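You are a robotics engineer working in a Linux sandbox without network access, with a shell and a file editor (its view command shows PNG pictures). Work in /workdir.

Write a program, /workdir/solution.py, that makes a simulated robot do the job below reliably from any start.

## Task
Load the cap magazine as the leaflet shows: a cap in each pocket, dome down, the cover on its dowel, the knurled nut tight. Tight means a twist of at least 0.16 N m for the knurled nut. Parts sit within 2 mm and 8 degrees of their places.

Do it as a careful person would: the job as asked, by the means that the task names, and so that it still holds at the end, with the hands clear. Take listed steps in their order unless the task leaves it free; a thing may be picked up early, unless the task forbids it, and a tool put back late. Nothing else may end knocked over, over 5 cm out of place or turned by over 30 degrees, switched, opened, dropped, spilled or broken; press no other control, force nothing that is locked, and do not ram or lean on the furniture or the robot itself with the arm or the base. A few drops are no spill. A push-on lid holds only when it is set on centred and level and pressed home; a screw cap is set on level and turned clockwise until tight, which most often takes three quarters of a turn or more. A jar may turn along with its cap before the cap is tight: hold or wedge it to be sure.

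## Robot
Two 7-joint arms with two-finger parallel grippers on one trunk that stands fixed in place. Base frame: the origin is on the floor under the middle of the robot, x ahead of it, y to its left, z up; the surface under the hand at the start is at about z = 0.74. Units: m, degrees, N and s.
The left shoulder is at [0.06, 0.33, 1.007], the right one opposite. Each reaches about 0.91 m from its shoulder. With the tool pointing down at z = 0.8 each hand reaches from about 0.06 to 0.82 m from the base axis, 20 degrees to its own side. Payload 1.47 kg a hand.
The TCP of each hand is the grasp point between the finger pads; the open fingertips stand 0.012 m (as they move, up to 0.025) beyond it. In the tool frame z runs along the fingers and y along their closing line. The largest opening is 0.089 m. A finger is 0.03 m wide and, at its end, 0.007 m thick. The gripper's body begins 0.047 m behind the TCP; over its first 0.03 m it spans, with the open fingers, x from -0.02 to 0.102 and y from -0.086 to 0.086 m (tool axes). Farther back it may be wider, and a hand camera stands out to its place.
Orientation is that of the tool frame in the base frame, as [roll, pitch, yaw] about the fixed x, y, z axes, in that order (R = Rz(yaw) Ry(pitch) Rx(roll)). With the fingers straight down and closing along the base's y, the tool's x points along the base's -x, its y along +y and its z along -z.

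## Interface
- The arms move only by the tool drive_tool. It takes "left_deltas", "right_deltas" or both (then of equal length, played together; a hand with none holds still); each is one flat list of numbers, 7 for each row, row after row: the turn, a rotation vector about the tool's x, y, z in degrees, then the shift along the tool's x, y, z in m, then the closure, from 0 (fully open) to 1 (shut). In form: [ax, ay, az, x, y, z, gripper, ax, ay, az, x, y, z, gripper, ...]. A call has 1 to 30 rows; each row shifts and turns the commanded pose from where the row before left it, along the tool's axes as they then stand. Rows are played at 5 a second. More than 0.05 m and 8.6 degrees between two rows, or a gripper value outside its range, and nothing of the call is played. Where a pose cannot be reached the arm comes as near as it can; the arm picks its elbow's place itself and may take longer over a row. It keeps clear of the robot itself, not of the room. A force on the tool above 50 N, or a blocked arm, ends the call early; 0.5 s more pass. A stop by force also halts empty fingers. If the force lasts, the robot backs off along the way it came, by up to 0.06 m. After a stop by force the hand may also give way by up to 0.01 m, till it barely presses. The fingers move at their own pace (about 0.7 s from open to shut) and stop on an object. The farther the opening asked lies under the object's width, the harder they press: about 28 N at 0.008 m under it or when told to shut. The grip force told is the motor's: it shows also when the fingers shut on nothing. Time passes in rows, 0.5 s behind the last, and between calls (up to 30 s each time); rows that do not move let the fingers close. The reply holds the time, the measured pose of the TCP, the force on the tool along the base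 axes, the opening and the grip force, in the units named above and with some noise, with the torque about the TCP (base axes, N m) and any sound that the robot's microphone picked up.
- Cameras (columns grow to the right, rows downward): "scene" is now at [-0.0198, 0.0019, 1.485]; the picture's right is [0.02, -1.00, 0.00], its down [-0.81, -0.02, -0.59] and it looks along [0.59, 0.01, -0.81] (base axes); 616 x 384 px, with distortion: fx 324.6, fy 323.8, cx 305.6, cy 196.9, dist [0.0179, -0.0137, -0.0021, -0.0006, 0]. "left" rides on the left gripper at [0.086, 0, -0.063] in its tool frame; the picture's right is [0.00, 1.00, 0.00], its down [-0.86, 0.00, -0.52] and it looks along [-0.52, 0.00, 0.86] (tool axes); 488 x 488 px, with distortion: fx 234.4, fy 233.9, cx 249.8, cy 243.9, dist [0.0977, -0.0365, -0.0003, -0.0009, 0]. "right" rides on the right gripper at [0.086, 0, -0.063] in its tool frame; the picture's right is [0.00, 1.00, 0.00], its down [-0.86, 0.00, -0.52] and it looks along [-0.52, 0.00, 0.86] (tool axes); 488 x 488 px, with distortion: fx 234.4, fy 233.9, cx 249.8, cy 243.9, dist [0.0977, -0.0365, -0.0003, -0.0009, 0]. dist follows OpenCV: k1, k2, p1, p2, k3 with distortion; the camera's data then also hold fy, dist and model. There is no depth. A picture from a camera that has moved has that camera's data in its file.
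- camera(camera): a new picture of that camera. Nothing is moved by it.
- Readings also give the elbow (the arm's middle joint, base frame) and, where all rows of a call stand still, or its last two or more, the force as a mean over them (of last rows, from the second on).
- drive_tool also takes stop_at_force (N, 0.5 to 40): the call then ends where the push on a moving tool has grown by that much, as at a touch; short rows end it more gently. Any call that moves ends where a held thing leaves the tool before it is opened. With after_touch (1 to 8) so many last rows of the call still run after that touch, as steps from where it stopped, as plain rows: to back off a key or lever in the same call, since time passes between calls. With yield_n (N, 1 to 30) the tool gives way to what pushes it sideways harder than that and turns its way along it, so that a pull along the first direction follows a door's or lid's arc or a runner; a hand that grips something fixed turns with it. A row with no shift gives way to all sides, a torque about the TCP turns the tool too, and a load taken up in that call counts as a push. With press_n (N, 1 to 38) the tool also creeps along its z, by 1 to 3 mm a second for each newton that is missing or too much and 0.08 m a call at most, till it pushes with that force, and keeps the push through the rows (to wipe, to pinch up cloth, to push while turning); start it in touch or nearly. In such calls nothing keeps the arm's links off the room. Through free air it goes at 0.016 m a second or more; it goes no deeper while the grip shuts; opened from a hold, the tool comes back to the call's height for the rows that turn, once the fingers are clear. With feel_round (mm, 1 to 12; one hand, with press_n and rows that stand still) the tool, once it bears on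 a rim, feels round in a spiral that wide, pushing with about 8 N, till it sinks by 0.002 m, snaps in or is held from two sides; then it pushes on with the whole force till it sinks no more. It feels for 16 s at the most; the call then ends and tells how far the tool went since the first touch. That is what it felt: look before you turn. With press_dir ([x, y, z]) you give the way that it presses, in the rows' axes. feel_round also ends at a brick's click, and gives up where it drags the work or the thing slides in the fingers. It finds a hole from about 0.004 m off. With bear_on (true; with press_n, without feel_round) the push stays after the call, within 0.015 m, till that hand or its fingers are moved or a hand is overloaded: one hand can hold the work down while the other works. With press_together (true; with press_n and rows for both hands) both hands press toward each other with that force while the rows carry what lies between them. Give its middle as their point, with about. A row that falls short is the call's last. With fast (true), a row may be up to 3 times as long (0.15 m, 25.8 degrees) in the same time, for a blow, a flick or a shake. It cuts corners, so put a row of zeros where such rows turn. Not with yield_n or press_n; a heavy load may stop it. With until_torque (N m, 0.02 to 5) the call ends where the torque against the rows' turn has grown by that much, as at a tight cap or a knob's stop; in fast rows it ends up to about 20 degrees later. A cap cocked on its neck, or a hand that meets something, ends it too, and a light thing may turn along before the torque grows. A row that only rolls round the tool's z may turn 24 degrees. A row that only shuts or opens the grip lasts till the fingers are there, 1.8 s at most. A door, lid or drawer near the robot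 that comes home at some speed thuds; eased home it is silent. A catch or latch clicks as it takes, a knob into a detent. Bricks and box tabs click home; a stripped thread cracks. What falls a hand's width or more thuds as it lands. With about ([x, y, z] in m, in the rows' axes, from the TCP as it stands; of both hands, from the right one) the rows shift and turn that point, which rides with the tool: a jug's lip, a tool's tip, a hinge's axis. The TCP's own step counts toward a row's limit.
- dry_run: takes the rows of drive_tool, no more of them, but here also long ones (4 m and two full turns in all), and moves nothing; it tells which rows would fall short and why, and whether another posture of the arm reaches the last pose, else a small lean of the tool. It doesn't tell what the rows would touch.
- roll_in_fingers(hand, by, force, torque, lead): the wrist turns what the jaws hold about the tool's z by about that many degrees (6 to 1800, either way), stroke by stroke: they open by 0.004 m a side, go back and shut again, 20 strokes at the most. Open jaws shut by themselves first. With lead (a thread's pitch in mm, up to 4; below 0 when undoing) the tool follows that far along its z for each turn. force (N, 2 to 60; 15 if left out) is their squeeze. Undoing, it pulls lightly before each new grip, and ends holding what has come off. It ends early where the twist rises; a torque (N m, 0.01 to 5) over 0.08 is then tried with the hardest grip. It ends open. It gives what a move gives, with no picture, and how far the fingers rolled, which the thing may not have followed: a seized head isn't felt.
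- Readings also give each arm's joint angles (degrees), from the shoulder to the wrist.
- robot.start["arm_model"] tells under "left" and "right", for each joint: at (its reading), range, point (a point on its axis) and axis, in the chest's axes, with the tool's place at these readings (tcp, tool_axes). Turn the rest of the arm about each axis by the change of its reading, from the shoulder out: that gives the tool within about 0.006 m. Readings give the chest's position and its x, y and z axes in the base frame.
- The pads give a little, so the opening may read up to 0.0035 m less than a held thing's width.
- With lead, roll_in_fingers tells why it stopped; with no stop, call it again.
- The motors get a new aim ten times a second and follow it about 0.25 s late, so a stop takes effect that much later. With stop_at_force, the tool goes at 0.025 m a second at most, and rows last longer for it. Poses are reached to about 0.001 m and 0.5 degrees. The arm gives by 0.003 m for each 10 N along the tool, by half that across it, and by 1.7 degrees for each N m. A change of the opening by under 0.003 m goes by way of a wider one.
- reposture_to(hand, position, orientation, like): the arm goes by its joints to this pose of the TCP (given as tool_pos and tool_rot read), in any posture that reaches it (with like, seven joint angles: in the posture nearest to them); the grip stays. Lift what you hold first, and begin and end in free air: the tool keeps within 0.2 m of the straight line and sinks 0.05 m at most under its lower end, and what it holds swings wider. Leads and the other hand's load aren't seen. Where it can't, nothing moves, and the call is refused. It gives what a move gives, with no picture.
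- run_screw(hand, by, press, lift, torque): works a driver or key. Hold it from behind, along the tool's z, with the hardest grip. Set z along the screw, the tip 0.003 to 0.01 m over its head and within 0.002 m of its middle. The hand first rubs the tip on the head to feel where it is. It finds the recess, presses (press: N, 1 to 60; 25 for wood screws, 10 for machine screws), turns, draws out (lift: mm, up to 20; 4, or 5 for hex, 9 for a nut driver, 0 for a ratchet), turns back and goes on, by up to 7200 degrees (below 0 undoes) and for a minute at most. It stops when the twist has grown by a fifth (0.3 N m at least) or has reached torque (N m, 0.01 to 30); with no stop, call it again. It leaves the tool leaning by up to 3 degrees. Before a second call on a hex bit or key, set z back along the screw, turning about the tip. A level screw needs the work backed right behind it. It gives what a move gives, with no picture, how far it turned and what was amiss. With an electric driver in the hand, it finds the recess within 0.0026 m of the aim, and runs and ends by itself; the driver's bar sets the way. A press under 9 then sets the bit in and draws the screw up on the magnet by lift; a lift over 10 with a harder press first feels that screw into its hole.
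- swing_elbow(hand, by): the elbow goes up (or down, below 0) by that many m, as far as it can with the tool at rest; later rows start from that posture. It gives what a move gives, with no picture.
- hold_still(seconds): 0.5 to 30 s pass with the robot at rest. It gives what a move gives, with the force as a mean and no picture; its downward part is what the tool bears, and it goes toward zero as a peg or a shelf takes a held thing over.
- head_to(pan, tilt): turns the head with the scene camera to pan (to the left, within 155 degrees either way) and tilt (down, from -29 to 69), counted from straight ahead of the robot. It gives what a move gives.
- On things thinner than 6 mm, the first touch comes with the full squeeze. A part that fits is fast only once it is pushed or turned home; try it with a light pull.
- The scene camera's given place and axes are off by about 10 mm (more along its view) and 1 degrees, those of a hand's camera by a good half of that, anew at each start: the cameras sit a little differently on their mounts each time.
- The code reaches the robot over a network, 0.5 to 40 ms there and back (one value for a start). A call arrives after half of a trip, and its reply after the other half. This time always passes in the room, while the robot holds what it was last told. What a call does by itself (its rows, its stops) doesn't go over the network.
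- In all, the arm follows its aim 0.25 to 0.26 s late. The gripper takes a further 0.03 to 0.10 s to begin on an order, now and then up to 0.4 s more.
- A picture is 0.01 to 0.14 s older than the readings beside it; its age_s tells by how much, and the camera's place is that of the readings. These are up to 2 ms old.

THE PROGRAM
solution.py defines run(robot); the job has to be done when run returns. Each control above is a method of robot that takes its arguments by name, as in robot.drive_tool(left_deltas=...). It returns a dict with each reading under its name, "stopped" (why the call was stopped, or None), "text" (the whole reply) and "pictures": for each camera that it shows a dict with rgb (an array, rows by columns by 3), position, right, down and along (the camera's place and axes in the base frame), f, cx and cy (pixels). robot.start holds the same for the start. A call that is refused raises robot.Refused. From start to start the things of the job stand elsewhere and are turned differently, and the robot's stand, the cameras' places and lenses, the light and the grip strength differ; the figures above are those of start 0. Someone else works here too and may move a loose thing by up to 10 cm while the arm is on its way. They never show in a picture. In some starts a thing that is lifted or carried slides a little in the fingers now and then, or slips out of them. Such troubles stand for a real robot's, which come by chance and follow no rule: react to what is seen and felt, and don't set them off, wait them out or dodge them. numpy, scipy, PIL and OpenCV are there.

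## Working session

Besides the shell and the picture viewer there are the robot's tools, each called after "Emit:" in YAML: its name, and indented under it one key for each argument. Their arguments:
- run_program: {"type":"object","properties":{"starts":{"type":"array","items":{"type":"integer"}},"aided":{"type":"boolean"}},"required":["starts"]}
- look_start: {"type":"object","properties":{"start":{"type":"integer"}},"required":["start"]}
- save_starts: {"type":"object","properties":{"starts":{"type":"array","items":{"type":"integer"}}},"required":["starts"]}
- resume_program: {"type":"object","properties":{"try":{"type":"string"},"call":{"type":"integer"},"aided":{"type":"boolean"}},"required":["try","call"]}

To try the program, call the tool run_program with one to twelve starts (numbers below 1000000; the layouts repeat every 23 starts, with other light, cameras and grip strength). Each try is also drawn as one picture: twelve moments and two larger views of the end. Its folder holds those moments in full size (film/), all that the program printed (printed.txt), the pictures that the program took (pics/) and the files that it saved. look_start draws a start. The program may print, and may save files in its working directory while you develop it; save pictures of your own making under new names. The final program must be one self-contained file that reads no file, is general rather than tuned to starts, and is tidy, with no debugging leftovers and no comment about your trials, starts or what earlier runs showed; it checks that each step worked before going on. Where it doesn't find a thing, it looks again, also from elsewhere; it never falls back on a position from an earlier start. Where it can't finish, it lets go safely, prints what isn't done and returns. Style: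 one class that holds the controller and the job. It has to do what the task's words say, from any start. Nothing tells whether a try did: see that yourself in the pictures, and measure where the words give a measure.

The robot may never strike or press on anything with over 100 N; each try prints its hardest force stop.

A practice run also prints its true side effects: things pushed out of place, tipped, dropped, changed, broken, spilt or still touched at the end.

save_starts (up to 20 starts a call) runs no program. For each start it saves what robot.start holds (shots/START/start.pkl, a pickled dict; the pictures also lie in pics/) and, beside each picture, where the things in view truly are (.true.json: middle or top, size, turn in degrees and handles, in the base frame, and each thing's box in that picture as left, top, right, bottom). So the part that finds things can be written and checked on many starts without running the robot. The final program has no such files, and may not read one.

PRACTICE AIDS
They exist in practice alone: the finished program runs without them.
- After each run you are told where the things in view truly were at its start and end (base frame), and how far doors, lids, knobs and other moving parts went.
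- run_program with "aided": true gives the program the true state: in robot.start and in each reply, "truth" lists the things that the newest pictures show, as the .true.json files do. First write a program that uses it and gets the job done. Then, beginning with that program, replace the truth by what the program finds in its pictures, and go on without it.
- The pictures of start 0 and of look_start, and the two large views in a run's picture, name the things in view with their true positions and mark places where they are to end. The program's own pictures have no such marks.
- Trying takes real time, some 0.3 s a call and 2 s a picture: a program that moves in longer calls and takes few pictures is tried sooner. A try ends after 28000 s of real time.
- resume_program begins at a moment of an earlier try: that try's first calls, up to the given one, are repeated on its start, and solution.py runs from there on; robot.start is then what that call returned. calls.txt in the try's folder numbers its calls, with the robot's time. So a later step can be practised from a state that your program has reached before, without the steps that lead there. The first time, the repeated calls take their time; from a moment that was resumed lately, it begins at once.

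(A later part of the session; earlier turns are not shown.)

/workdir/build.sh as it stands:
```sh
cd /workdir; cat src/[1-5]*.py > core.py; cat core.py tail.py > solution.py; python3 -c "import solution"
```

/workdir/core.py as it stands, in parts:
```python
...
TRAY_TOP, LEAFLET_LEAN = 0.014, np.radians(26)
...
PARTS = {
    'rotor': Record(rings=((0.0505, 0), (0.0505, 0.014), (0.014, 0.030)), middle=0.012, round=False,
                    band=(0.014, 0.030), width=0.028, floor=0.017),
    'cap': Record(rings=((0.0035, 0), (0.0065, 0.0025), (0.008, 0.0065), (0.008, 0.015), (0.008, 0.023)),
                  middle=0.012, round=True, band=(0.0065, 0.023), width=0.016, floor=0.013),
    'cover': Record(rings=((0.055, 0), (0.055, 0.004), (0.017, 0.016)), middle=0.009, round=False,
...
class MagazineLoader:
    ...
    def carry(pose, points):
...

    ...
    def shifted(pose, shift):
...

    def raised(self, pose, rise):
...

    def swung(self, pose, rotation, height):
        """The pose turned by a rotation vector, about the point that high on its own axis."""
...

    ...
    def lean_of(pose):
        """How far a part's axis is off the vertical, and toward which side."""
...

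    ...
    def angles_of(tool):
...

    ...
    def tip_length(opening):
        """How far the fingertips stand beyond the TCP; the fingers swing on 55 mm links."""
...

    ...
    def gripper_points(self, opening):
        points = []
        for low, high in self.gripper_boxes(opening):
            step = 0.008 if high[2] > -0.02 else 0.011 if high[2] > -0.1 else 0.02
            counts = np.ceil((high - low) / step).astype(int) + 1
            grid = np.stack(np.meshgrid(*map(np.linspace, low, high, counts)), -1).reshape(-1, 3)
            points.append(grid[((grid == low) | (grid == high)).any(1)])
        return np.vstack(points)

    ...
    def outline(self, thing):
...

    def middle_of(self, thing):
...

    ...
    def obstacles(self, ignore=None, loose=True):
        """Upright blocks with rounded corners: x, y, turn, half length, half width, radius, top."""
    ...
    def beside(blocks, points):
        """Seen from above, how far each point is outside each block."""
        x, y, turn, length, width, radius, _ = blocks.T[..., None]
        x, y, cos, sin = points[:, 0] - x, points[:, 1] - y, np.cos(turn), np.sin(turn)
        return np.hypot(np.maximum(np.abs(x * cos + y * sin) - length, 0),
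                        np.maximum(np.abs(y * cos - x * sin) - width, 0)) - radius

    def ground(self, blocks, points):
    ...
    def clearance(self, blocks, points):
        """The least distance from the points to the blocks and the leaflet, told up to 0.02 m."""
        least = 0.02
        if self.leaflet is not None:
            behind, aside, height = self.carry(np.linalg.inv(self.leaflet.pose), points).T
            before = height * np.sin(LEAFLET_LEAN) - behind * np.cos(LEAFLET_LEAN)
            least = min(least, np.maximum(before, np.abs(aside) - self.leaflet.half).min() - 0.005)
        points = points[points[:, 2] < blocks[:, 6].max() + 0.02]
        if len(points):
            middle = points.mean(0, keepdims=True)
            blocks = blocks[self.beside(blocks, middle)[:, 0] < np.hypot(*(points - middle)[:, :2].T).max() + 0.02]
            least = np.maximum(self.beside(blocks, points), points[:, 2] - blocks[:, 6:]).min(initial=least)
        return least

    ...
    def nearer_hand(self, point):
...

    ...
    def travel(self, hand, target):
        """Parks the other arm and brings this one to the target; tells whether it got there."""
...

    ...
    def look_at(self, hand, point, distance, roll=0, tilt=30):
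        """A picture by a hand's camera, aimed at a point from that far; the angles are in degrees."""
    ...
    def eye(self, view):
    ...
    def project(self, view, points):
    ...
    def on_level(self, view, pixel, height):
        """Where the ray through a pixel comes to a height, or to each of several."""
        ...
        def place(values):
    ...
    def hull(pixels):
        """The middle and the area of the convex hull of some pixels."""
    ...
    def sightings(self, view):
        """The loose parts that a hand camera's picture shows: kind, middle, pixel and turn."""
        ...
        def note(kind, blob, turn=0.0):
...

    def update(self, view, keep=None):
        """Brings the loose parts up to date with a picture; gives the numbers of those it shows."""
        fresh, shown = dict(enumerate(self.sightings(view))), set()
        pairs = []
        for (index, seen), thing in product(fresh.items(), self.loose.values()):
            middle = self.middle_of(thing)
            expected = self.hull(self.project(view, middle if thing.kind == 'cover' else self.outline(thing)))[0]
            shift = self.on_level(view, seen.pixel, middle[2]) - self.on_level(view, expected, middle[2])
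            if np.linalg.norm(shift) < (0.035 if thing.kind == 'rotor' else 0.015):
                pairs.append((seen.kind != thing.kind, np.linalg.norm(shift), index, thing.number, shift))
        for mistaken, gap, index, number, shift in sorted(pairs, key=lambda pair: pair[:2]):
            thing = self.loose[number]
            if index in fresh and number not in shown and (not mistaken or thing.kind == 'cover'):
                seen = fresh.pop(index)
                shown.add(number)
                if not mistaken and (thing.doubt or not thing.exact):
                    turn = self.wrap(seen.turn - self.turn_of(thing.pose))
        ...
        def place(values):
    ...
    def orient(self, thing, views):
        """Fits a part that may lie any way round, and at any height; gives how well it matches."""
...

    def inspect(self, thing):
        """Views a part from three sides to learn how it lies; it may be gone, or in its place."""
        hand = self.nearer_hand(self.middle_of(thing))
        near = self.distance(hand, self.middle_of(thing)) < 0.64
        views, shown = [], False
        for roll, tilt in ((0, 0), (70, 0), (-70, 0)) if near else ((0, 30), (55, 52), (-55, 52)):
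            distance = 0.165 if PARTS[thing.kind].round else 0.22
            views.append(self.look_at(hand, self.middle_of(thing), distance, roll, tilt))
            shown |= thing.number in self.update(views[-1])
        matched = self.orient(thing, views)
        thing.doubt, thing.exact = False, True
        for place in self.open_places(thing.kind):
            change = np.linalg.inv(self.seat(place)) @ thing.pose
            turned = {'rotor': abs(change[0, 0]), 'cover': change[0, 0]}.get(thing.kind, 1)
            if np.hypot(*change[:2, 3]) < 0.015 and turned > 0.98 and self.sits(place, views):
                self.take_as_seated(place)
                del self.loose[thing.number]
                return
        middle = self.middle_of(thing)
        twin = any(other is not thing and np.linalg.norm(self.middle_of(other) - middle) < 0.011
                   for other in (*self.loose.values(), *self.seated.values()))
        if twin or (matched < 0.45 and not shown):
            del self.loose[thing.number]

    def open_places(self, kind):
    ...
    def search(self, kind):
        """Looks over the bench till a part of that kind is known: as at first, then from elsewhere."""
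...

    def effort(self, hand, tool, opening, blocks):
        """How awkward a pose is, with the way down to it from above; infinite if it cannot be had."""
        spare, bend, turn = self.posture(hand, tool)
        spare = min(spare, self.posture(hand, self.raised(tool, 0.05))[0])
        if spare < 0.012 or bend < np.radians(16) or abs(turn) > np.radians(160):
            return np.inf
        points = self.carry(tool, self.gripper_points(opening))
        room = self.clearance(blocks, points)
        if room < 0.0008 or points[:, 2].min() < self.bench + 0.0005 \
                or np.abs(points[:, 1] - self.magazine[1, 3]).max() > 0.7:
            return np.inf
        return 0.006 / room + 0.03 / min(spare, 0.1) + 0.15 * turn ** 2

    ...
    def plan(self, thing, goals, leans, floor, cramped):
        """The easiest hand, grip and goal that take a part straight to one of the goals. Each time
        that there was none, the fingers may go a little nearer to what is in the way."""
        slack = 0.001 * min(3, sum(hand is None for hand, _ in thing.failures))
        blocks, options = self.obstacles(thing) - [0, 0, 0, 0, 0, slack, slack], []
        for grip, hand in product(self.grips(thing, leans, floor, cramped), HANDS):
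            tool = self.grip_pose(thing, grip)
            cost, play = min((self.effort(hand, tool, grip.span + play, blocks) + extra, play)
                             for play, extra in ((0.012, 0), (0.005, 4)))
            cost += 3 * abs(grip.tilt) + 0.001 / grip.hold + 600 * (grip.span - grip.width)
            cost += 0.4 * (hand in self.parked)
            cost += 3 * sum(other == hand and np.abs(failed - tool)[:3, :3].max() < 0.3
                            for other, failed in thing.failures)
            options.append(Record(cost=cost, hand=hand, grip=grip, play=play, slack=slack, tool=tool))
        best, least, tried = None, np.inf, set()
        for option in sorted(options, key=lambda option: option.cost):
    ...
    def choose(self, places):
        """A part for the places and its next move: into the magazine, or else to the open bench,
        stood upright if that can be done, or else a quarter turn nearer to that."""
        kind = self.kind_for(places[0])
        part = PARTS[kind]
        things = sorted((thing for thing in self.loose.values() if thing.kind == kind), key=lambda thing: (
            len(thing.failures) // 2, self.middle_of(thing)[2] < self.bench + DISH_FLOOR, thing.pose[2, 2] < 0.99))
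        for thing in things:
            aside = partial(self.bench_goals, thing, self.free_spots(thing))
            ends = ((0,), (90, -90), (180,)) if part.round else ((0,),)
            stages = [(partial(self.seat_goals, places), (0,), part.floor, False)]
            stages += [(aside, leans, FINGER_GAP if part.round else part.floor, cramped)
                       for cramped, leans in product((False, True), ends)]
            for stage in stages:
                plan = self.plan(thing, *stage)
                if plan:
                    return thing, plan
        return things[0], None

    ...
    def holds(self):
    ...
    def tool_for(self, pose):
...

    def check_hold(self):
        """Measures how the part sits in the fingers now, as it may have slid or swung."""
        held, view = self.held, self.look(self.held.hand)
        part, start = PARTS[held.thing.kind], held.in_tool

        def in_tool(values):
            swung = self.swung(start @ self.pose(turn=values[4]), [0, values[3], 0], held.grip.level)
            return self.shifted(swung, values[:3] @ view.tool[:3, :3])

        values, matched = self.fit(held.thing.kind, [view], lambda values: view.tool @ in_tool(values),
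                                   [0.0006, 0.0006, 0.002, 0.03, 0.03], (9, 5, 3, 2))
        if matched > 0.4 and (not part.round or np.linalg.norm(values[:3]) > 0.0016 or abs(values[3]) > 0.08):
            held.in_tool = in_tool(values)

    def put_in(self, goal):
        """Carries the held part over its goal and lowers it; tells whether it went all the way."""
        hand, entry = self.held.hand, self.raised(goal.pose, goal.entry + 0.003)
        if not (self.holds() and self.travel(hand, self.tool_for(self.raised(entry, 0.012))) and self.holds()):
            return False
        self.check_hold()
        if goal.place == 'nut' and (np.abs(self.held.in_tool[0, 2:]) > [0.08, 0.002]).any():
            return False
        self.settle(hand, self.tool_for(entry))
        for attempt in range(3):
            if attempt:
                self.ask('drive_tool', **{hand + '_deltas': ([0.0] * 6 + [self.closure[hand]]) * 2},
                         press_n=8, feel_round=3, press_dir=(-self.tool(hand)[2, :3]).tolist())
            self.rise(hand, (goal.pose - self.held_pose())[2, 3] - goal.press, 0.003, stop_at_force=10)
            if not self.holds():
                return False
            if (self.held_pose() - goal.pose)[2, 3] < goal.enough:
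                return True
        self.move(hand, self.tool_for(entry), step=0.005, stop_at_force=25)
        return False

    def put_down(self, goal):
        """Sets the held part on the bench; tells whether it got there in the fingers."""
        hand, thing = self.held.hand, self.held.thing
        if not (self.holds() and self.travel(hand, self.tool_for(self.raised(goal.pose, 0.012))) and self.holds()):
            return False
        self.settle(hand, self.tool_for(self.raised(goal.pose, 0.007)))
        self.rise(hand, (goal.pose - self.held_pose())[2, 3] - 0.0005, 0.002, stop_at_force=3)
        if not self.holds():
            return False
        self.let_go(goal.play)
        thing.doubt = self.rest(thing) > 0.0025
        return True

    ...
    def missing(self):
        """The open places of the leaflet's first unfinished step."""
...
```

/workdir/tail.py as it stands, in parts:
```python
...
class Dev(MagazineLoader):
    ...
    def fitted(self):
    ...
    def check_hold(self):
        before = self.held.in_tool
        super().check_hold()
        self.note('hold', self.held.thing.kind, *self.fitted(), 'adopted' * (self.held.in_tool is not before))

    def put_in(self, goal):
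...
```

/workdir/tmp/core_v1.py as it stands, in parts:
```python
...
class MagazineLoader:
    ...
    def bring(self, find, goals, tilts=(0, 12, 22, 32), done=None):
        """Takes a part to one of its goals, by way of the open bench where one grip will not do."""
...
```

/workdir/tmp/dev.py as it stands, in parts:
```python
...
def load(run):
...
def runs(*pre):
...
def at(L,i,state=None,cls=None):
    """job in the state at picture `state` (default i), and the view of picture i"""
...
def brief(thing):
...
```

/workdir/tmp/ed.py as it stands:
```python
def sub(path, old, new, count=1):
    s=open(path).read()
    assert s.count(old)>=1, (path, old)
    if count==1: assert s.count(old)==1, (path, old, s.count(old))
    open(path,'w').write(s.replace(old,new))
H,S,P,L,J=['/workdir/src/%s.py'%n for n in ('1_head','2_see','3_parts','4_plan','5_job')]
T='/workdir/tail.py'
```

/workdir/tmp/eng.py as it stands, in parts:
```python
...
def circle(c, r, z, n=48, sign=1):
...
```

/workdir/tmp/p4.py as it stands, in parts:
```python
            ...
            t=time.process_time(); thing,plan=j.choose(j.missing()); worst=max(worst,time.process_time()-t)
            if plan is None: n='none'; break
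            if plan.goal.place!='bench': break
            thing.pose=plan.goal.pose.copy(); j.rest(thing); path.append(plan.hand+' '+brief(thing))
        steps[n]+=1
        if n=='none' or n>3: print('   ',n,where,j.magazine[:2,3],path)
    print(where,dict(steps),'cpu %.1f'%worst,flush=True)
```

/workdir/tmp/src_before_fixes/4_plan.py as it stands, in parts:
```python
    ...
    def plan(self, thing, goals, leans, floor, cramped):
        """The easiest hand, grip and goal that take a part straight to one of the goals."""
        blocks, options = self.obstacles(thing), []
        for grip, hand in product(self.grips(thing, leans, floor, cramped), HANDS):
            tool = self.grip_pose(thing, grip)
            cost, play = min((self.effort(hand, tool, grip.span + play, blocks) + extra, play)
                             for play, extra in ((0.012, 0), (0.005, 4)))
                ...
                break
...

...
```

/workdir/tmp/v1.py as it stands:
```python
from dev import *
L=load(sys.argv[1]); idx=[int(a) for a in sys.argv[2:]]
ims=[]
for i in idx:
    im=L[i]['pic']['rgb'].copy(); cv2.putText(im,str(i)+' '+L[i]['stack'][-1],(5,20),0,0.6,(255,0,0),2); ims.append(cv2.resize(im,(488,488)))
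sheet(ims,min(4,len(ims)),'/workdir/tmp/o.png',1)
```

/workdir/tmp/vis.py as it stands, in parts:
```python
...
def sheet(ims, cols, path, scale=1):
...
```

View /workdir/tmp/o.png

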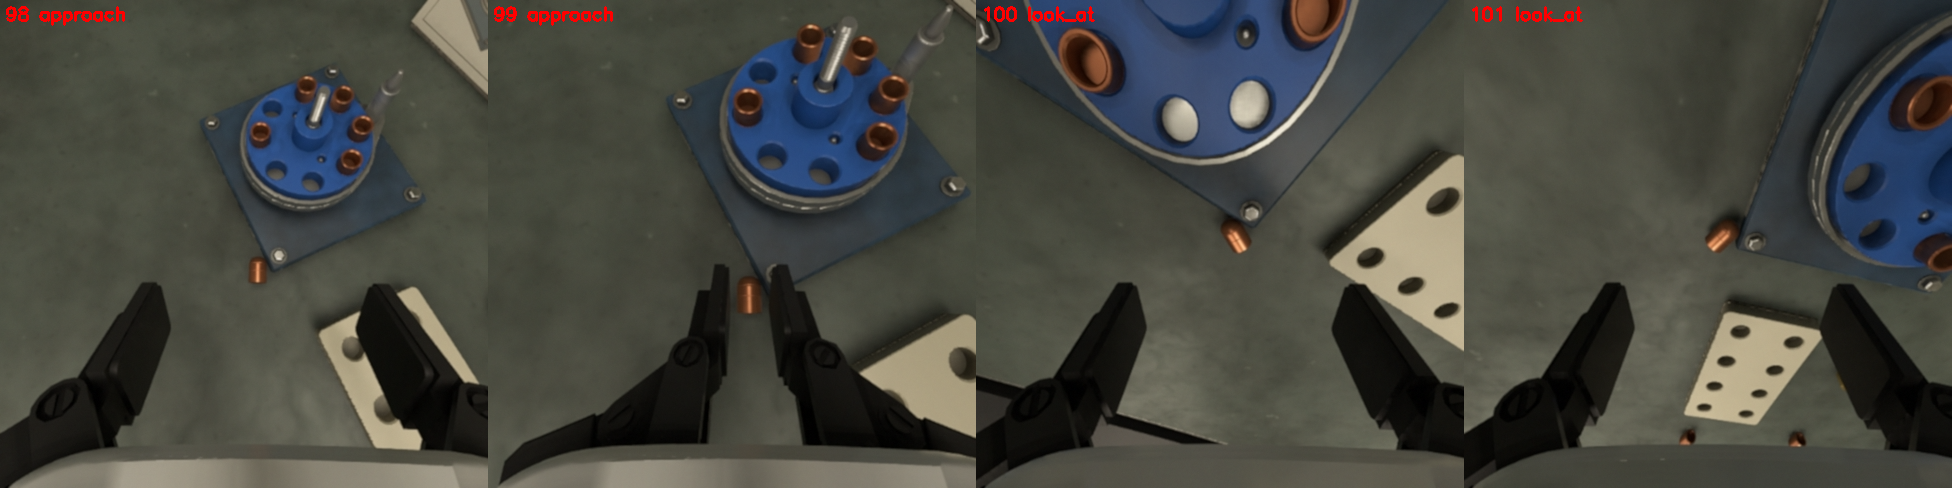

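```bash
cd /workdir; python3 - <<'EOF'
import sys; sys.path.insert(0,'tmp')
from ed import *
sub(H,"step = 0.008 if high[2] > -0.02 else 0.011 if high[2] > -0.1 else 0.02","step = np.interp(high[2], (-0.16, -0.06, 0.012, 0.0125), (0.02, 0.011, 0.008, 0.0035)) if False else 0")
sub(H,"            step = np.interp(high[2], (-0.16, -0.06, 0.012, 0.0125), (0.02, 0.011, 0.008, 0.0035)) if False else 0\n",
"            step = np.interp(self.tip_length(opening) - high[2], (0, 0.04, 0.11, 0.18), (0.0033, 0.01, 0.012, 0.02))\n")
sub(L,'''            for stage in stages:
                plan = self.plan(thing, *stage)
                if plan:
                    return thing, plan
''','''            plans = []
            for plan in filter(None, (self.plan(thing, *stage) for stage in stages)):
                plans.append((plan.cost + len(plans), plan))
                if plan.cost < 10:
                    break
            if plans:
                return thing, min(plans, key=lambda ranked: ranked[0])[1]
''')
EOF
sh build.sh; cd tmp; python3 - <<'EOF'
from dev import *
L=load('020_start4'); j,_=at(L,98); print(len(j.gripper_points(0.02)))
import time
j.loose={14:j.loose[14]}; t0=time.process_time()
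t,p=j.choose(j.missing()); print(brief(t),p and (p.hand,np.degrees([j.angles_of(p.tool)[0],p.grip.tilt,p.grip.end_tilt]).round(),np.array(p.grip.at)*1000,p.grip.span,p.play,p.cost,p.grip.hold),time.process_time()-t0)
EOF
for k in rotor cover nut cap; do echo $k $(grep -h " hold $k" ../runs/01[4689]*/notes.txt ../runs/020*/notes.txt | sed 's/.*\] //; s/ .*//' | sort -n | awk '{a[NR]=$1} END{print NR": "a[1],a[2],a[3],a[4],a[5],a[6],"med",a[int(NR/2)]}'); done; (timeout 500 python3 p4.py 3 25 > a.txt 2>&1 &); timeout 500 python3 p4.py 2 20 nut; sleep 60; cat a.txt
```

```text
1812
cap#14(493.6 -27.1 748.5 lean 90 to -115 turn -25) ('left', array([-145.,  -25.,   65.]), array([-0.5  , -0.351, 24.741]), np.float64(0.023), 0.012, np.float64(9.342573508986769), np.float64(0.0009776346510695895)) 0.33762320999999995
rotor 41: 0.17 0.4 0.66 0.68 0.69 0.7 med 0.79
cover 25: 0.72 0.74 0.74 0.77 0.78 0.78 med 0.83
nut 26: 0.68 0.74 0.75 0.78 0.79 0.79 med 0.86
cap 287: 0.32 0.43 0.43 0.43 0.45 0.46 med 0.77
bench {3: 11, 2: 4, 1: 5} cpu 1.2
    4 plate [ 0.625 -0.05 ] ['nut#1(702.3 -20.7 758.8 lean 180 to 0 turn 23)', 'right nut#1(520.0 80.0 748.5 lean 180 to 0 turn 20)', 'left nut#1(515.2 71.2 755.5 lean 90 to -119 turn -29)', 'left nut#1(520.0 80.0 750.5 lean 0 to 0 turn 57)']
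    4 plate [0.625 0.05 ] ['nut#1(705.5 14.8 758.8 lean 180 to 0 turn 176)', 'left nut#1(640.0 200.0 748.5 lean 180 to 0 turn -151)', 'left nut#1(645.9 231.9 755.4 lean 90 to -54 turn 36)', 'left nut#1(600.0 240.0 750.5 lean 0 to 0 turn -53)']
plate {3: 10, 2: 3, 1: 5, 4: 2} cpu 8.1
cover {1: 11, 3: 6, 2: 3} cpu 1.0
    4 bench [0.625 0.1  ] ['cap#1(602.4 -234.0 748.5 lean 90 to 107 turn 17)', 'right cap#1(560.0 -280.0 751.5 lean 180 to 0 turn -67)', 'right cap#1(517.7 -228.2 748.5 lean 90 to 101 turn 11)', 'right cap#1(520.0 -240.0 752.5 lean 0 to 0 turn -27)']
    none bench [ 0.575 -0.1  ] ['cap#1(766.2 -189.5 752.5 lean 0 to 0 turn 0)']
bench {3: 11, 4: 1, 1: 3, 2: 9, 'none': 1} cpu 6.4
    4 plate [ 0.625 -0.05 ] ['cap#1(710.2 -57.7 761.8 lean 180 to 0 turn -163)', 'right cap#1(480.0 0.0 751.5 lean 180 to 0 turn -110)', 'left cap#1(487.4 9.4 748.5 lean 90 to 52 turn -38)', 'left cap#1(480.0 -0.0 752.5 lean 0 to 0 turn -108)']
plate {2: 6, 3: 13, 1: 5, 4: 1} cpu 7.7
    none rotor [ 0.575 -0.05 ] ['cap#1(567.7 -79.0 796.1 lean 90 to 67 turn -23)']
rotor {1: 9, 'none': 1, 3: 11, 2: 4} cpu 6.9
tray {2: 14, 1: 6, 3: 5} cpu 0.7
```

```bash
cd /workdir; python3 - <<'EOF'
import sys; sys.path.insert(0,'tmp')
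from ed import *
sub(H,'''        return np.hypot(np.maximum(np.abs(x * cos + y * sin) - length, 0),
                        np.maximum(np.abs(y * cos - x * sin) - width, 0)) - radius
''','''        along, across = np.abs(x * cos + y * sin) - length, np.abs(y * cos - x * sin) - width
        inside = np.minimum(np.maximum(along, across), 0)
        return np.hypot(np.maximum(along, 0), np.maximum(across, 0)) + inside - radius
''')
sub(L,"blocks, options = self.obstacles(thing) - [0, 0, 0, 0, 0, slack, slack], []","blocks, options = self.obstacles(thing), []")
sub(L,"def effort(self, hand, tool, opening, blocks):","def effort(self, hand, tool, opening, blocks, slack=0.0):")
sub(L,"        room = self.clearance(blocks, points)\n","        room = self.clearance(blocks, points) + slack\n")
sub(L,"self.effort(hand, tool, grip.span + play, blocks) + extra","self.effort(hand, tool, grip.span + play, blocks, slack) + extra")
EOF
sh build.sh; cd tmp; python3 t2.py 020_start14; python3 - <<'EOF'
import re
s=open('p4.py').read()
s=s.replace("            if plan is None: n='none'; break\n","""            while plan is None and len(thing.failures)<3:
                thing.failures.append((None,np.eye(4))); thing,plan=j.choose(j.missing()); path.append('slack')
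            if plan is None: n='none'; path.append('leaflet %.0f'%(1000*j.carry(np.linalg.inv(j.leaflet.pose),j.middle_of(thing))[0])); break
""").replace("n=='none' or n>3","n=='none' or n>4 or 'slack' in path")
open('p4.py','w').write(s)
EOF
(timeout 550 python3 p4.py 3 40 > a.txt 2>&1 &); timeout 550 python3 p4.py 4 40; cat a.txt
```

```text
020_start14 [ -15.3 -229.9] [87.5 45.5] 0.0
cap#14(564.8 -233.8 748.6 lean 90 to -6 turn -96 ?) ('right', array([84.,  0.,  0.]), array([-12.5  ,  -0.   ,  23.693]), 0.023, 0.012, np.float64(2.968310408885474), np.float64(0.0012499999999977065))
cap#14(564.8 -233.8 748.6 lean 90 to -6 turn -96 ?) ('right', array([84.,  0.,  0.]), array([-12.5  ,  -0.   ,  23.693]), 0.023, 0.012, np.float64(2.6191625879657656), np.float64(0.0012499999999977065))
cap#14(564.8 -233.8 748.6 lean 90 to -6 turn -96 ?) ('right', array([84.,  0.,  0.]), array([-12.5  ,  -0.   ,  23.693]), 0.023, 0.012, np.float64(2.393051881379568), np.float64(0.0012499999999977065))
    none bench [ 0.625 -0.1  ] ['cap#1(862.1 -211.2 748.5 lean 90 to -70 turn 20)', 'slack', 'slack', 'slack', 'leaflet -6']
    3 bench [0.625 0.1  ] ['cap#1(859.0 190.2 752.8 lean 26 to 57 turn -3)', 'slack', 'slack', 'left cap#1(609.8 247.0 748.4 lean 90 to 36 turn -54)', 'left cap#1(600.0 240.0 752.5 lean 0 to 0 turn -100)']
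bench {3: 22, 2: 12, 'none': 1, 1: 4, 4: 1} cpu 3.0
plate {2: 10, 3: 28, 1: 2} cpu 7.8
rotor {2: 9, 3: 17, 1: 14} cpu 6.2
tray {1: 11, 3: 8, 2: 21} cpu 0.8
    2 bench [ 0.575 -0.1  ] ['cap#1(766.2 -189.5 752.5 lean 0 to 0 turn 0)', 'slack', 'slack', 'slack', 'right cap#1(440.0 -40.0 752.5 lean 0 to 0 turn 52)']
    3 bench [0.625 0.1  ] ['cap#1(802.6 114.3 748.4 lean 90 to 106 turn 16)', 'slack', 'slack', 'slack', 'left cap#1(607.7 270.8 748.4 lean 90 to -50 turn -140)', 'left cap#1(600.0 280.0 752.5 lean 0 to 0 turn 159)']
bench {3: 20, 4: 1, 1: 3, 2: 16} cpu 6.2
plate {2: 8, 1: 7, 3: 22, 4: 3} cpu 8.5
```

```bash
cd /workdir/tmp; cat > l1.py <<'EOF'
from dev import *
run=sys.argv[1]; L=load(run); j,_=at(L,30); c=[]
for i in range(24,len(L)):
    if L[i]['cam']=='scene': continue
    pos=np.array(L[i]['pic']['position']); b,a,h=j.carry(np.linalg.inv(j.leaflet.pose),pos)
    if abs(a)<.3: c.append((np.hypot(b,h),i,b,a,h))
c.sort(); ims=[]
for d,i,b,a,h in c[:int(sys.argv[2])]:
    k,v=at(L,i); im=cv2.resize(v.rgb,None,fx=2,fy=2,interpolation=cv2.INTER_CUBIC); print(i,np.round([b,a,h],3))
    for (x,z),col in (((0,0),(255,0,0)),((0.01,0),(0,255,0)),((0.02,0),(0,0,255))):
        p=k.carry(j.leaflet.pose,[[x,y,z] for y in np.arange(-.21,.211,.01)])
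        for u in k.project(v,p): cv2.circle(im,tuple(np.round(u*2+.5).astype(int)),2,col,-1)
    ims.append(im)
sheet(ims,2,'/workdir/tmp/o.png',0.9)
EOF
python3 l1.py 020_start6 4
```

```text
87 [-0.087  0.245  0.089]
73 [-0.023 -0.263  0.126]
43 [-0.007 -0.024  0.16 ]
52 [ 0.021 -0.137  0.159]
```

View /workdir/tmp/o.png

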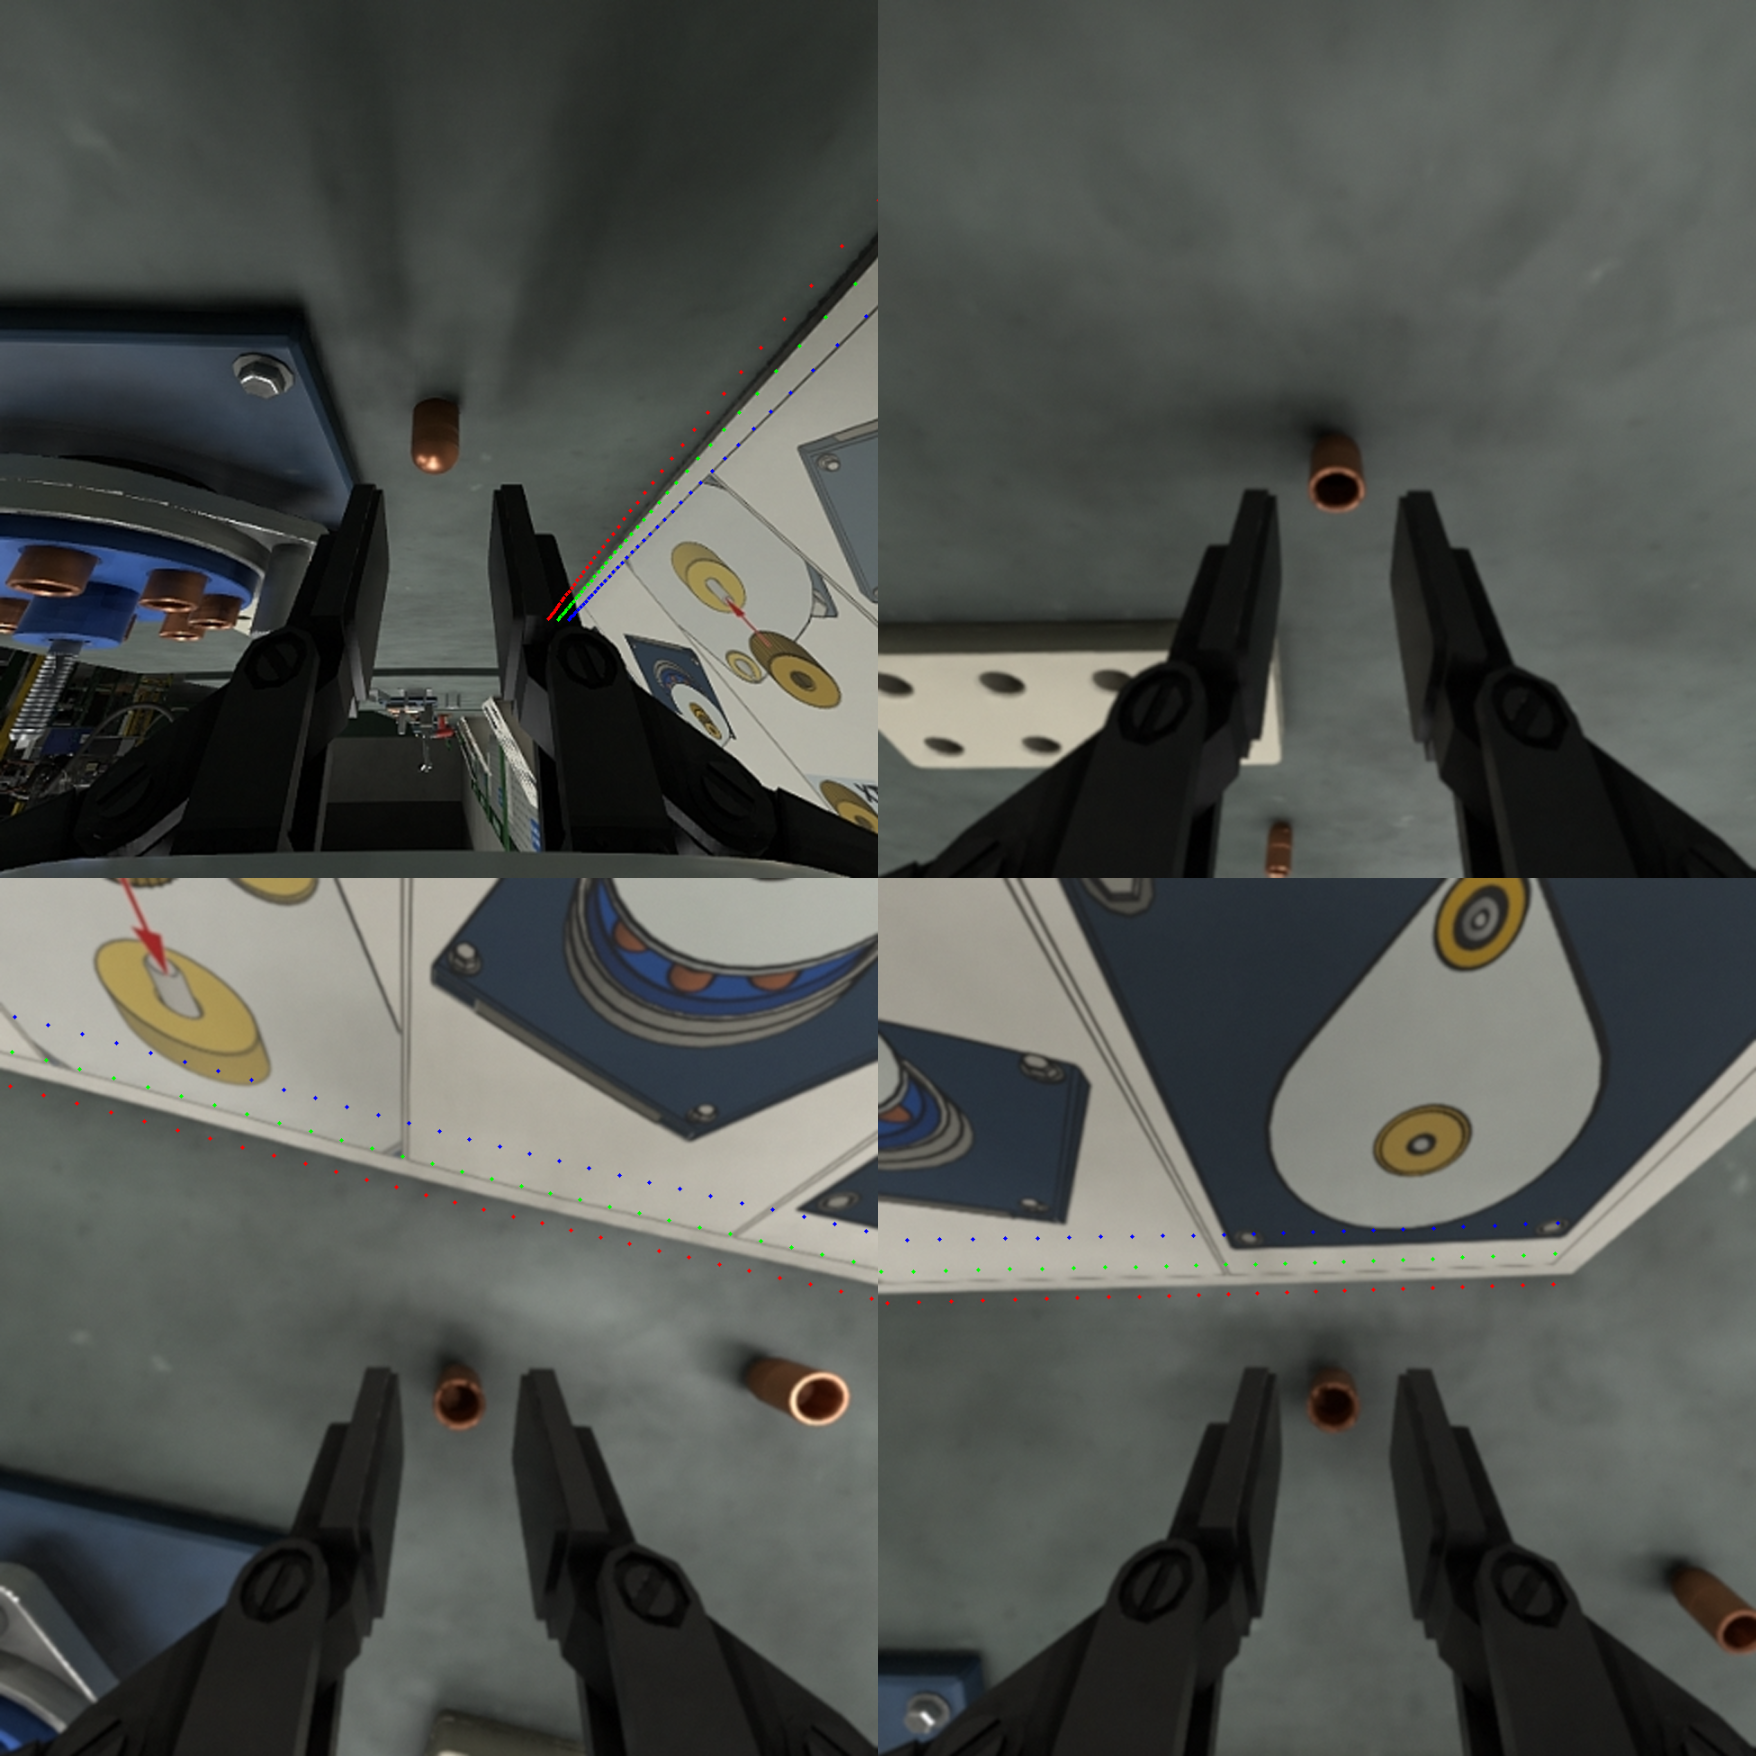

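```bash
cd /workdir/tmp; awk '$1>=445 && $1<=525' ../runs/020_start12/notes.txt | cut -c1-220; python3 v1.py 020_start12 112 113 114 115 116 117 118 119
```

```text
446 112 674.8 DROPPED ON PURPOSE cover [ 16.748 102.465  71.291]
448 112 676.8 PUT FAILED cover [ 16.948 102.665   7.791] 0.0
451 113 680.7 update new ['cover#16(642.1 209.3 749.8 lean 0 to 0 turn -1 ?)'] gone []
459 117 693.6 update new ['cover#17(640.7 220.5 749.8 lean 0 to 0 turn -4 ?)'] gone []
459 117 693.6 orient cover#16(642.6 205.9 756.9 lean 13 to 106 turn 3 ?) 0.55
461 118 697.7 update new [] gone ['cover#16(642.6 205.9 756.9 lean 13 to 106 turn 3)']
463 119 701.0 update new ['cover#18(637.5 197.1 749.8 lean 0 to 0 turn 3 ?)'] gone []
465 120 706.2 orient cover#17(642.7 208.2 765.3 lean 18 to 78 turn 1 ?) 0.85
471 123 718.8 orient cover#18(642.6 205.9 757.1 lean 13 to 105 turn 3 ?) 0.53
475 125 729.0 pockets 0:+ z-0.1 m0.67 | 1:+ z-0.1 m0.68 | 2:+ z-0.2 m0.69 | 3:+ z0.1 m0.76 | 4:+ z0.1 m0.77 | 5:+ z0.4 m0.78 | 6:+ z0.2 m0.59 | 7:+ z-0.1 m0.64
475 125 729.0 plan cover#17(642.7 208.2 765.3 lean 18 to 78 turn 1) left [-102.    0.  -18.] at [ 6.    -0.    23.415] span 0.034 play 0.012 -> cover [0.625 0.099] cost 1.8 cpu 0.0
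477 126 731.5 measure 1 cover#17(642.4 208.2 765.4 lean 18 to 78 turn 1) 0.8
480 127 734.4 measure 1 cover#17(642.3 208.2 765.6 lean 18 to 78 turn 1) 0.78
480 127 734.4 measure 2 cover#17(642.3 208.0 765.8 lean 18 to 78 turn 1) 0.79
489 128 744.3 hold cover [-0.293  0.364  0.024 -4.916 -9.517] 0.79 adopted
495 128 750.9 put_in cover [-0.018 -0.237  0.661] 0.0326
498 129 754.0  sits cover [ 0.337 -0.596  1.131 15.366] 0.7
498 129 754.0 plan nut#10(769.7 59.5 749.8 lean 0 to 0 turn 0) left [-15.  22.  22.] at [-3.5   -0.    17.672] span 0.03 play 0.012 -> bench [0.64 0.24] cost 2.5 cpu 0.8
518 131 779.3 put_down nut#10(639.9 239.5 749.8 lean 0 to 0 turn -39)
518 131 779.3 plan nut#10(639.9 239.5 749.8 lean 0 to 0 turn -39) left [0. 0. 0.] at [ 0.     0.    17.672] span 0.03 play 0.012 -> nut [0.625 0.099] cost 0.8 cpu 0.4
```

View /workdir/tmp/o.png

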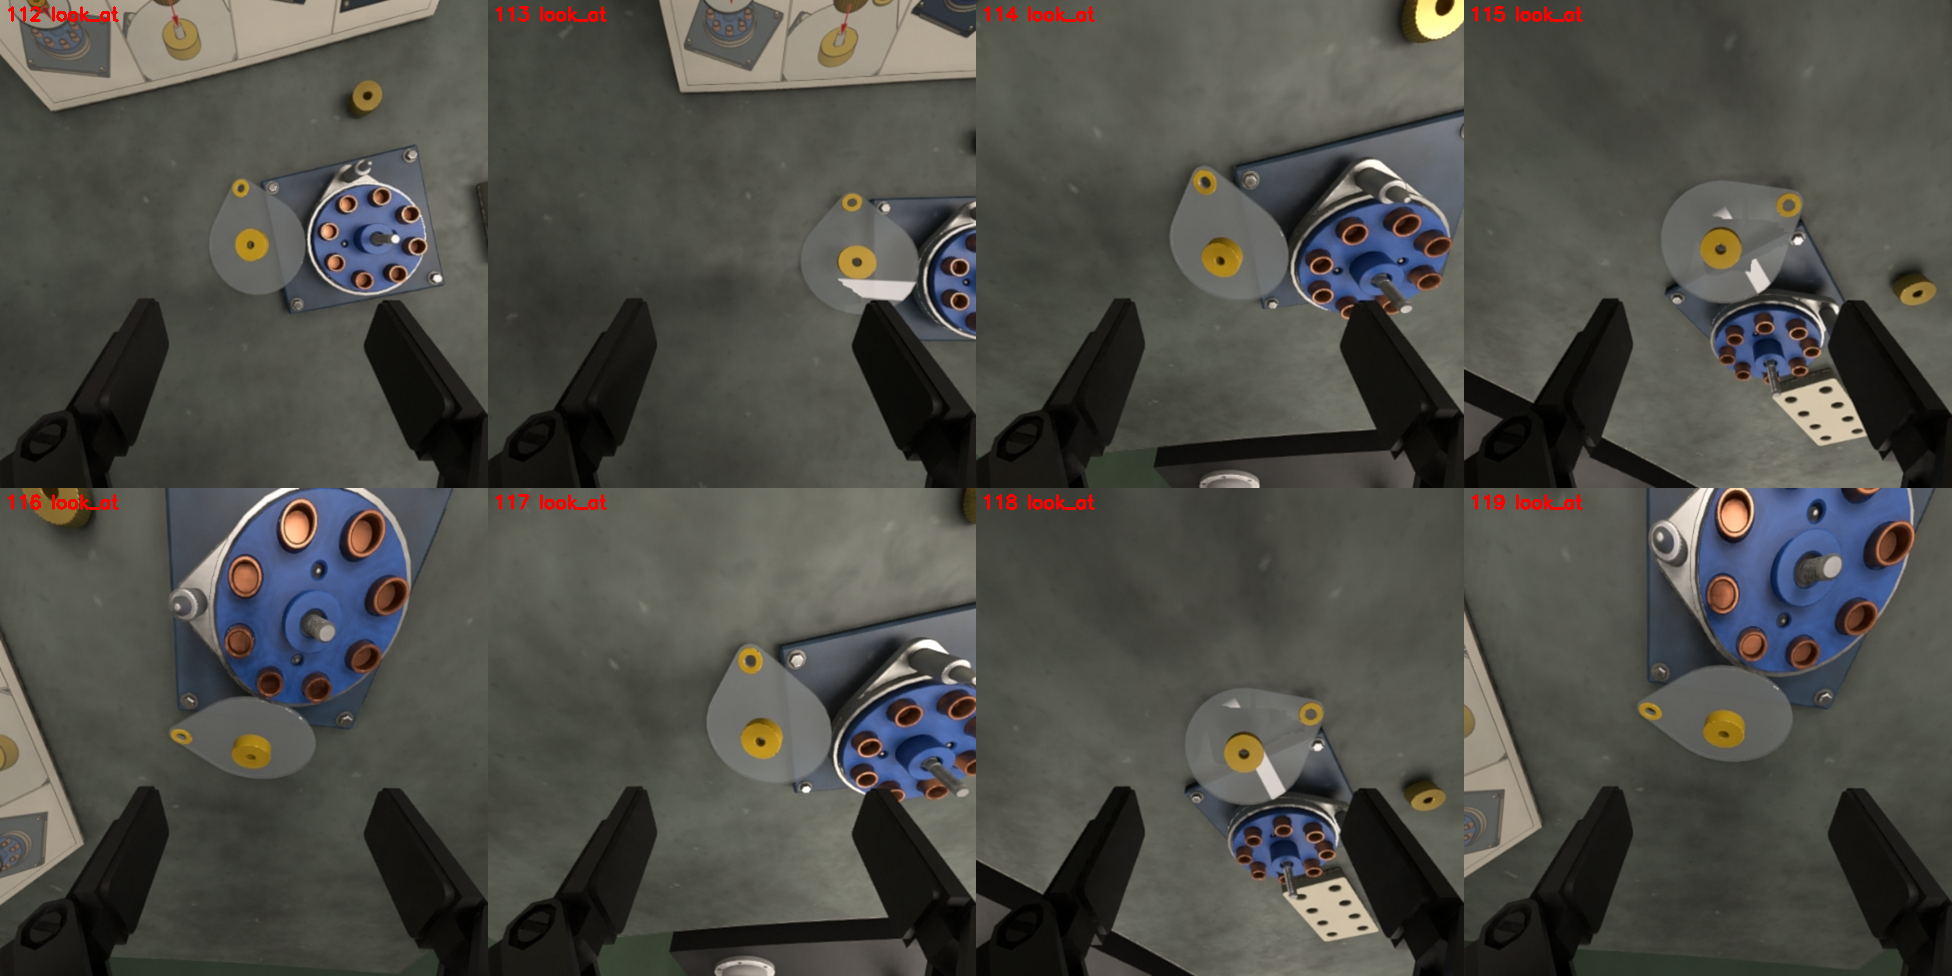

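```bash
cd /workdir; python3 - <<'EOF'
import sys; sys.path.insert(0,'tmp')
from ed import *
sub(H,'''            before = height * np.sin(LEAFLET_LEAN) - behind * np.cos(LEAFLET_LEAN)
            least = min(least, np.maximum(before, np.abs(aside) - self.leaflet.half).min() - 0.005)
''','''            before = height * np.sin(LEAFLET_LEAN) - behind * np.cos(LEAFLET_LEAN) - np.minimum(0.08 * height, 0.005)
            least = min(least, np.maximum(before, np.abs(aside) - self.leaflet.half - 0.005).min())
''')
sub(P,'''    def update(self, view, keep=None):''','''    def shown_at(self, view, thing):
        """Where in a picture the middle of a part's coloured patch should lie."""
        points = self.middle_of(thing) if thing.kind == 'cover' else self.outline(thing)
        return self.hull(self.project(view, points))[0]

    def update(self, view, keep=None):''')
sub(P,'''            middle = self.middle_of(thing)
            expected = self.hull(self.project(view, middle if thing.kind == 'cover' else self.outline(thing)))[0]
            shift = self.on_level(view, seen.pixel, middle[2]) - self.on_level(view, expected, middle[2])
''','''            level = self.middle_of(thing)[2]
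            shift = self.on_level(view, seen.pixel, level) - self.on_level(view, self.shown_at(view, thing), level)
''')
s=open(P).read()
a=s.index("    def inspect(self, thing):")
b=s.index("        for place in self.open_places(thing.kind):")
s=s[:a]+'''    def triangulate(self, thing, views):
        """Slides a part along the first picture's line of sight to where the others show it too."""
        middle = self.middle_of(thing)
        ray = self.on_level(views[0], self.project(views[0], middle), self.bench + np.arange(0.006, 0.11, 0.001))
        misses = 60 * np.abs(ray[:, 2] - middle[2])
        for view in views[1:]:
            pixels = self.project(view, ray) + self.shown_at(view, thing) - self.project(view, middle)
            gaps = [np.linalg.norm(pixels - seen.pixel, axis=1) for seen in self.sightings(view)]
            misses += np.min([*gaps, np.full(len(ray), 12)], 0)
        thing.pose = self.shifted(thing.pose, ray[misses.argmin()] - middle)

    def inspect(self, thing):
        """Views a part from three sides to learn how it lies; it may be gone, or in its place."""
        hand = self.nearer_hand(self.middle_of(thing))
        near = self.distance(hand, self.middle_of(thing)) < 0.64
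        views, shown = [], False
        for roll, tilt in ((0, 0), (70, 0), (-70, 0)) if near else ((0, 30), (55, 52), (-55, 52)):
            distance = 0.165 if PARTS[thing.kind].round else 0.22
            views.append(self.look_at(hand, self.middle_of(thing), distance, roll, tilt))
            if not shown:
                shown, views = thing.number in self.update(views[-1]), views[::-1]
        self.triangulate(thing, views)
        matched = self.orient(thing, views)
        thing.doubt, thing.exact = False, True
'''+s[b:]
open(P,'w').write(s)
sub(J,'''        """Measures how the part sits in the fingers now, as it may have slid or swung."""''','''        """Measures how the part sits in the fingers now, as it may have slid or swung; tells
        whether it can be put in like that."""''')
sub(J,'''            held.in_tool = in_tool(values)
''','''            held.in_tool = in_tool(values)
        if held.thing.kind == 'nut':
            return (np.abs(held.in_tool[0, 2:]) < [0.08, 0.002]).all()
        return part.round or matched > 0.3
''')
sub(J,'''        if not (self.holds() and self.travel(hand, self.tool_for(self.raised(entry, 0.012))) and self.holds()):
            return False
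        self.check_hold()
        if goal.place == 'nut' and (np.abs(self.held.in_tool[0, 2:]) > [0.08, 0.002]).any():
            return False
''','''        if not (self.bring(self.raised(entry, 0.012)) and self.check_hold()):
            return False
''')
sub(J,'''        if not (self.holds() and self.travel(hand, self.tool_for(self.raised(goal.pose, 0.012))) and self.holds()):
            return False
''','''        if not self.bring(self.raised(goal.pose, 0.012)):
            return False
''')
sub(J,'''    def check_hold(self):''','''    def bring(self, pose):
        """Carries the held part to a pose; tells whether it got there in the fingers."""
        return self.holds() and self.travel(self.held.hand, self.tool_for(pose)) and self.holds()

    def check_hold(self):''')
sub(T,'''        super().check_hold()
        self.note('hold', self.held.thing.kind, *self.fitted(), 'adopted' * (self.held.in_tool is not before))
''','''        ok = super().check_hold()
        self.note('hold' if ok else 'BAD HOLD', self.held.thing.kind, *self.fitted(), 'adopted' * (self.held.in_tool is not before))
        return ok
''')
EOF
sh build.sh; cd tmp; cat > i1.py <<'EOF'
from dev import *
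import re
for run in runs(*sys.argv[1:]):
    L=load(run); notes={int(l.split()[1]):l for l in open(f'/workdir/runs/{run}/notes.txt') if ' orient ' in l}
    for end,line in notes.items():
        i=end-3; j,_=at(L,i); views=[at(L,k)[1] for k in range(i,end)]
        num=int(re.search(r'#(\d+)',line).group(1)); t=j.loose[num]; shown=False; vs=[]
        for v in views:
            vs.append(v)
            if not shown: shown,vs=num in j.update(v),vs[::-1]
        j.triangulate(t,vs); tri=j.middle_of(t); m=j.orient(t,vs)
        old=[float(x) for x in re.search(r'\((\S+) (\S+) (\S+) lean (\S+)',line).groups()]; om=float(line.split()[-1])
        d=np.linalg.norm(j.middle_of(t)*1000-old[:3]); dt=(tri-j.middle_of(t))*1000
        if d>1.5 or abs(m-om)>.06 or abs(np.degrees(j.lean_of(t.pose)[0])-old[3])>6 or np.linalg.norm(dt)>4: print(run,end,line.split('orient')[1].strip(),'->',brief(t),round(m,2),'tri',dt.round(),flush=True)
    print(run,len(notes))
EOF
(timeout 570 python3 i1.py 020_start4 020_start6 020_start9 > a.txt 2>&1 &); timeout 570 python3 i1.py 020_start12 020_start0 019; cat a.txt
```

```text
020_start12 117 cover#16(642.6 205.9 756.9 lean 13 to 106 turn 3 ?) 0.55 -> cover#16(642.9 208.4 765.3 lean 18 to 77 turn 1 ?) 0.86 tri [-0.  0.  1.]
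020_start12 123 cover#18(642.6 205.9 757.1 lean 13 to 105 turn 3 ?) 0.53 -> cover#18(642.6 206.0 757.2 lean 13 to 105 turn 3 ?) 0.53 tri [ -5.  -7. -10.]
020_start12 149 nut#20(628.0 133.9 821.0 lean 47 to 84 turn 4 ?) 0.86 -> nut#20(628.0 133.9 821.1 lean 48 to 83 turn -16 ?) 0.84 tri [-1.  2. -5.]
020_start12 11
020_start0 71 cap#14(587.5 32.7 786.7 lean 26 to 45 turn -14 ?) 0.71 -> cap#14(587.2 32.4 787.0 lean 28 to 46 turn -16 ?) 0.71 tri [3. 3. 4.]
020_start0 6
019_start0 2
019_start12 6
019_start14 3
019_start3 30 rotor#12(580.7 135.2 774.6 lean 28 to 114 turn -24 ?) 0.79 -> rotor#12(580.7 135.3 774.6 lean 28 to 114 turn -24 ?) 0.79 tri [ 3. -5.  1.]
019_start3 59 cap#15(650.1 39.0 800.1 lean 0 to 0 turn 33 ?) 0.74 -> cap#15(650.1 39.1 800.1 lean 0 to 0 turn 57 ?) 0.76 tri [-1.  0.  4.]
019_start3 133 cover#19(625.4 50.5 813.6 lean 0 to 0 turn -0 ?) 0.85 -> cover#19(625.4 50.5 813.6 lean 0 to 0 turn -0 ?) 0.85 tri [-1.  1.  4.]
019_start3 10
019_start4 34 rotor#12(565.6 154.2 759.5 lean 14 to -110 turn -20 ?) 0.23 -> rotor#12(568.1 168.5 759.7 lean 8 to 93 turn 2 ?) 0.93 tri [ 0. -0. -0.]
019_start4 38 rotor#12(568.0 168.5 759.7 lean 8 to 92 turn 2 ?) 0.92 -> rotor#12(568.0 168.5 759.7 lean 8 to 92 turn 2 ?) 0.92 tri [-1. -5. -1.]
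019_start4 42 rotor#12(565.3 154.6 758.1 lean 15 to -105 turn -20 ?) 0.22 -> rotor#12(568.0 168.4 759.7 lean 8 to 92 turn 2 ?) 0.93 tri [-0.  0. -0.]
019_start4 46 rotor#12(568.2 168.5 759.7 lean 8 to 92 turn 2 ?) 0.93 -> rotor#12(568.2 168.5 759.7 lean 8 to 92 turn 2 ?) 0.93 tri [-1. -5. -1.]
019_start4 8
019_start9 50 cap#14(661.1 -33.4 800.2 lean 24 to 88 turn -7 ?) 0.69 -> cap#14(661.6 -34.1 785.0 lean 0 to 0 turn 6 ?) 0.74 tri [-1. -1.  5.]
019_start9 4
020_start4 146 cap#14(425.5 -56.1 748.5 lean 90 to -131 turn -41 ?) 0.97 -> cap#14(425.5 -56.1 748.5 lean 90 to -131 turn -41 ?) 0.97 tri [14. 16.  4.]
020_start4 16
020_start6 33 cap#13(540.0 152.4 744.5 lean 149 to 81 turn -56 ?) 0.53 -> cap#13(540.0 152.3 744.5 lean 150 to 82 turn -56 ?) 0.53 tri [ 0. -6.  7.]
020_start6 49 cap#15(743.1 92.6 751.3 lean 180 to 0 turn -101 ?) 0.99 -> cap#15(743.1 92.6 751.3 lean 180 to 0 turn -99 ?) 1.0 tri [ 1. -2. -5.]
020_start6 12
020_start9 8
```

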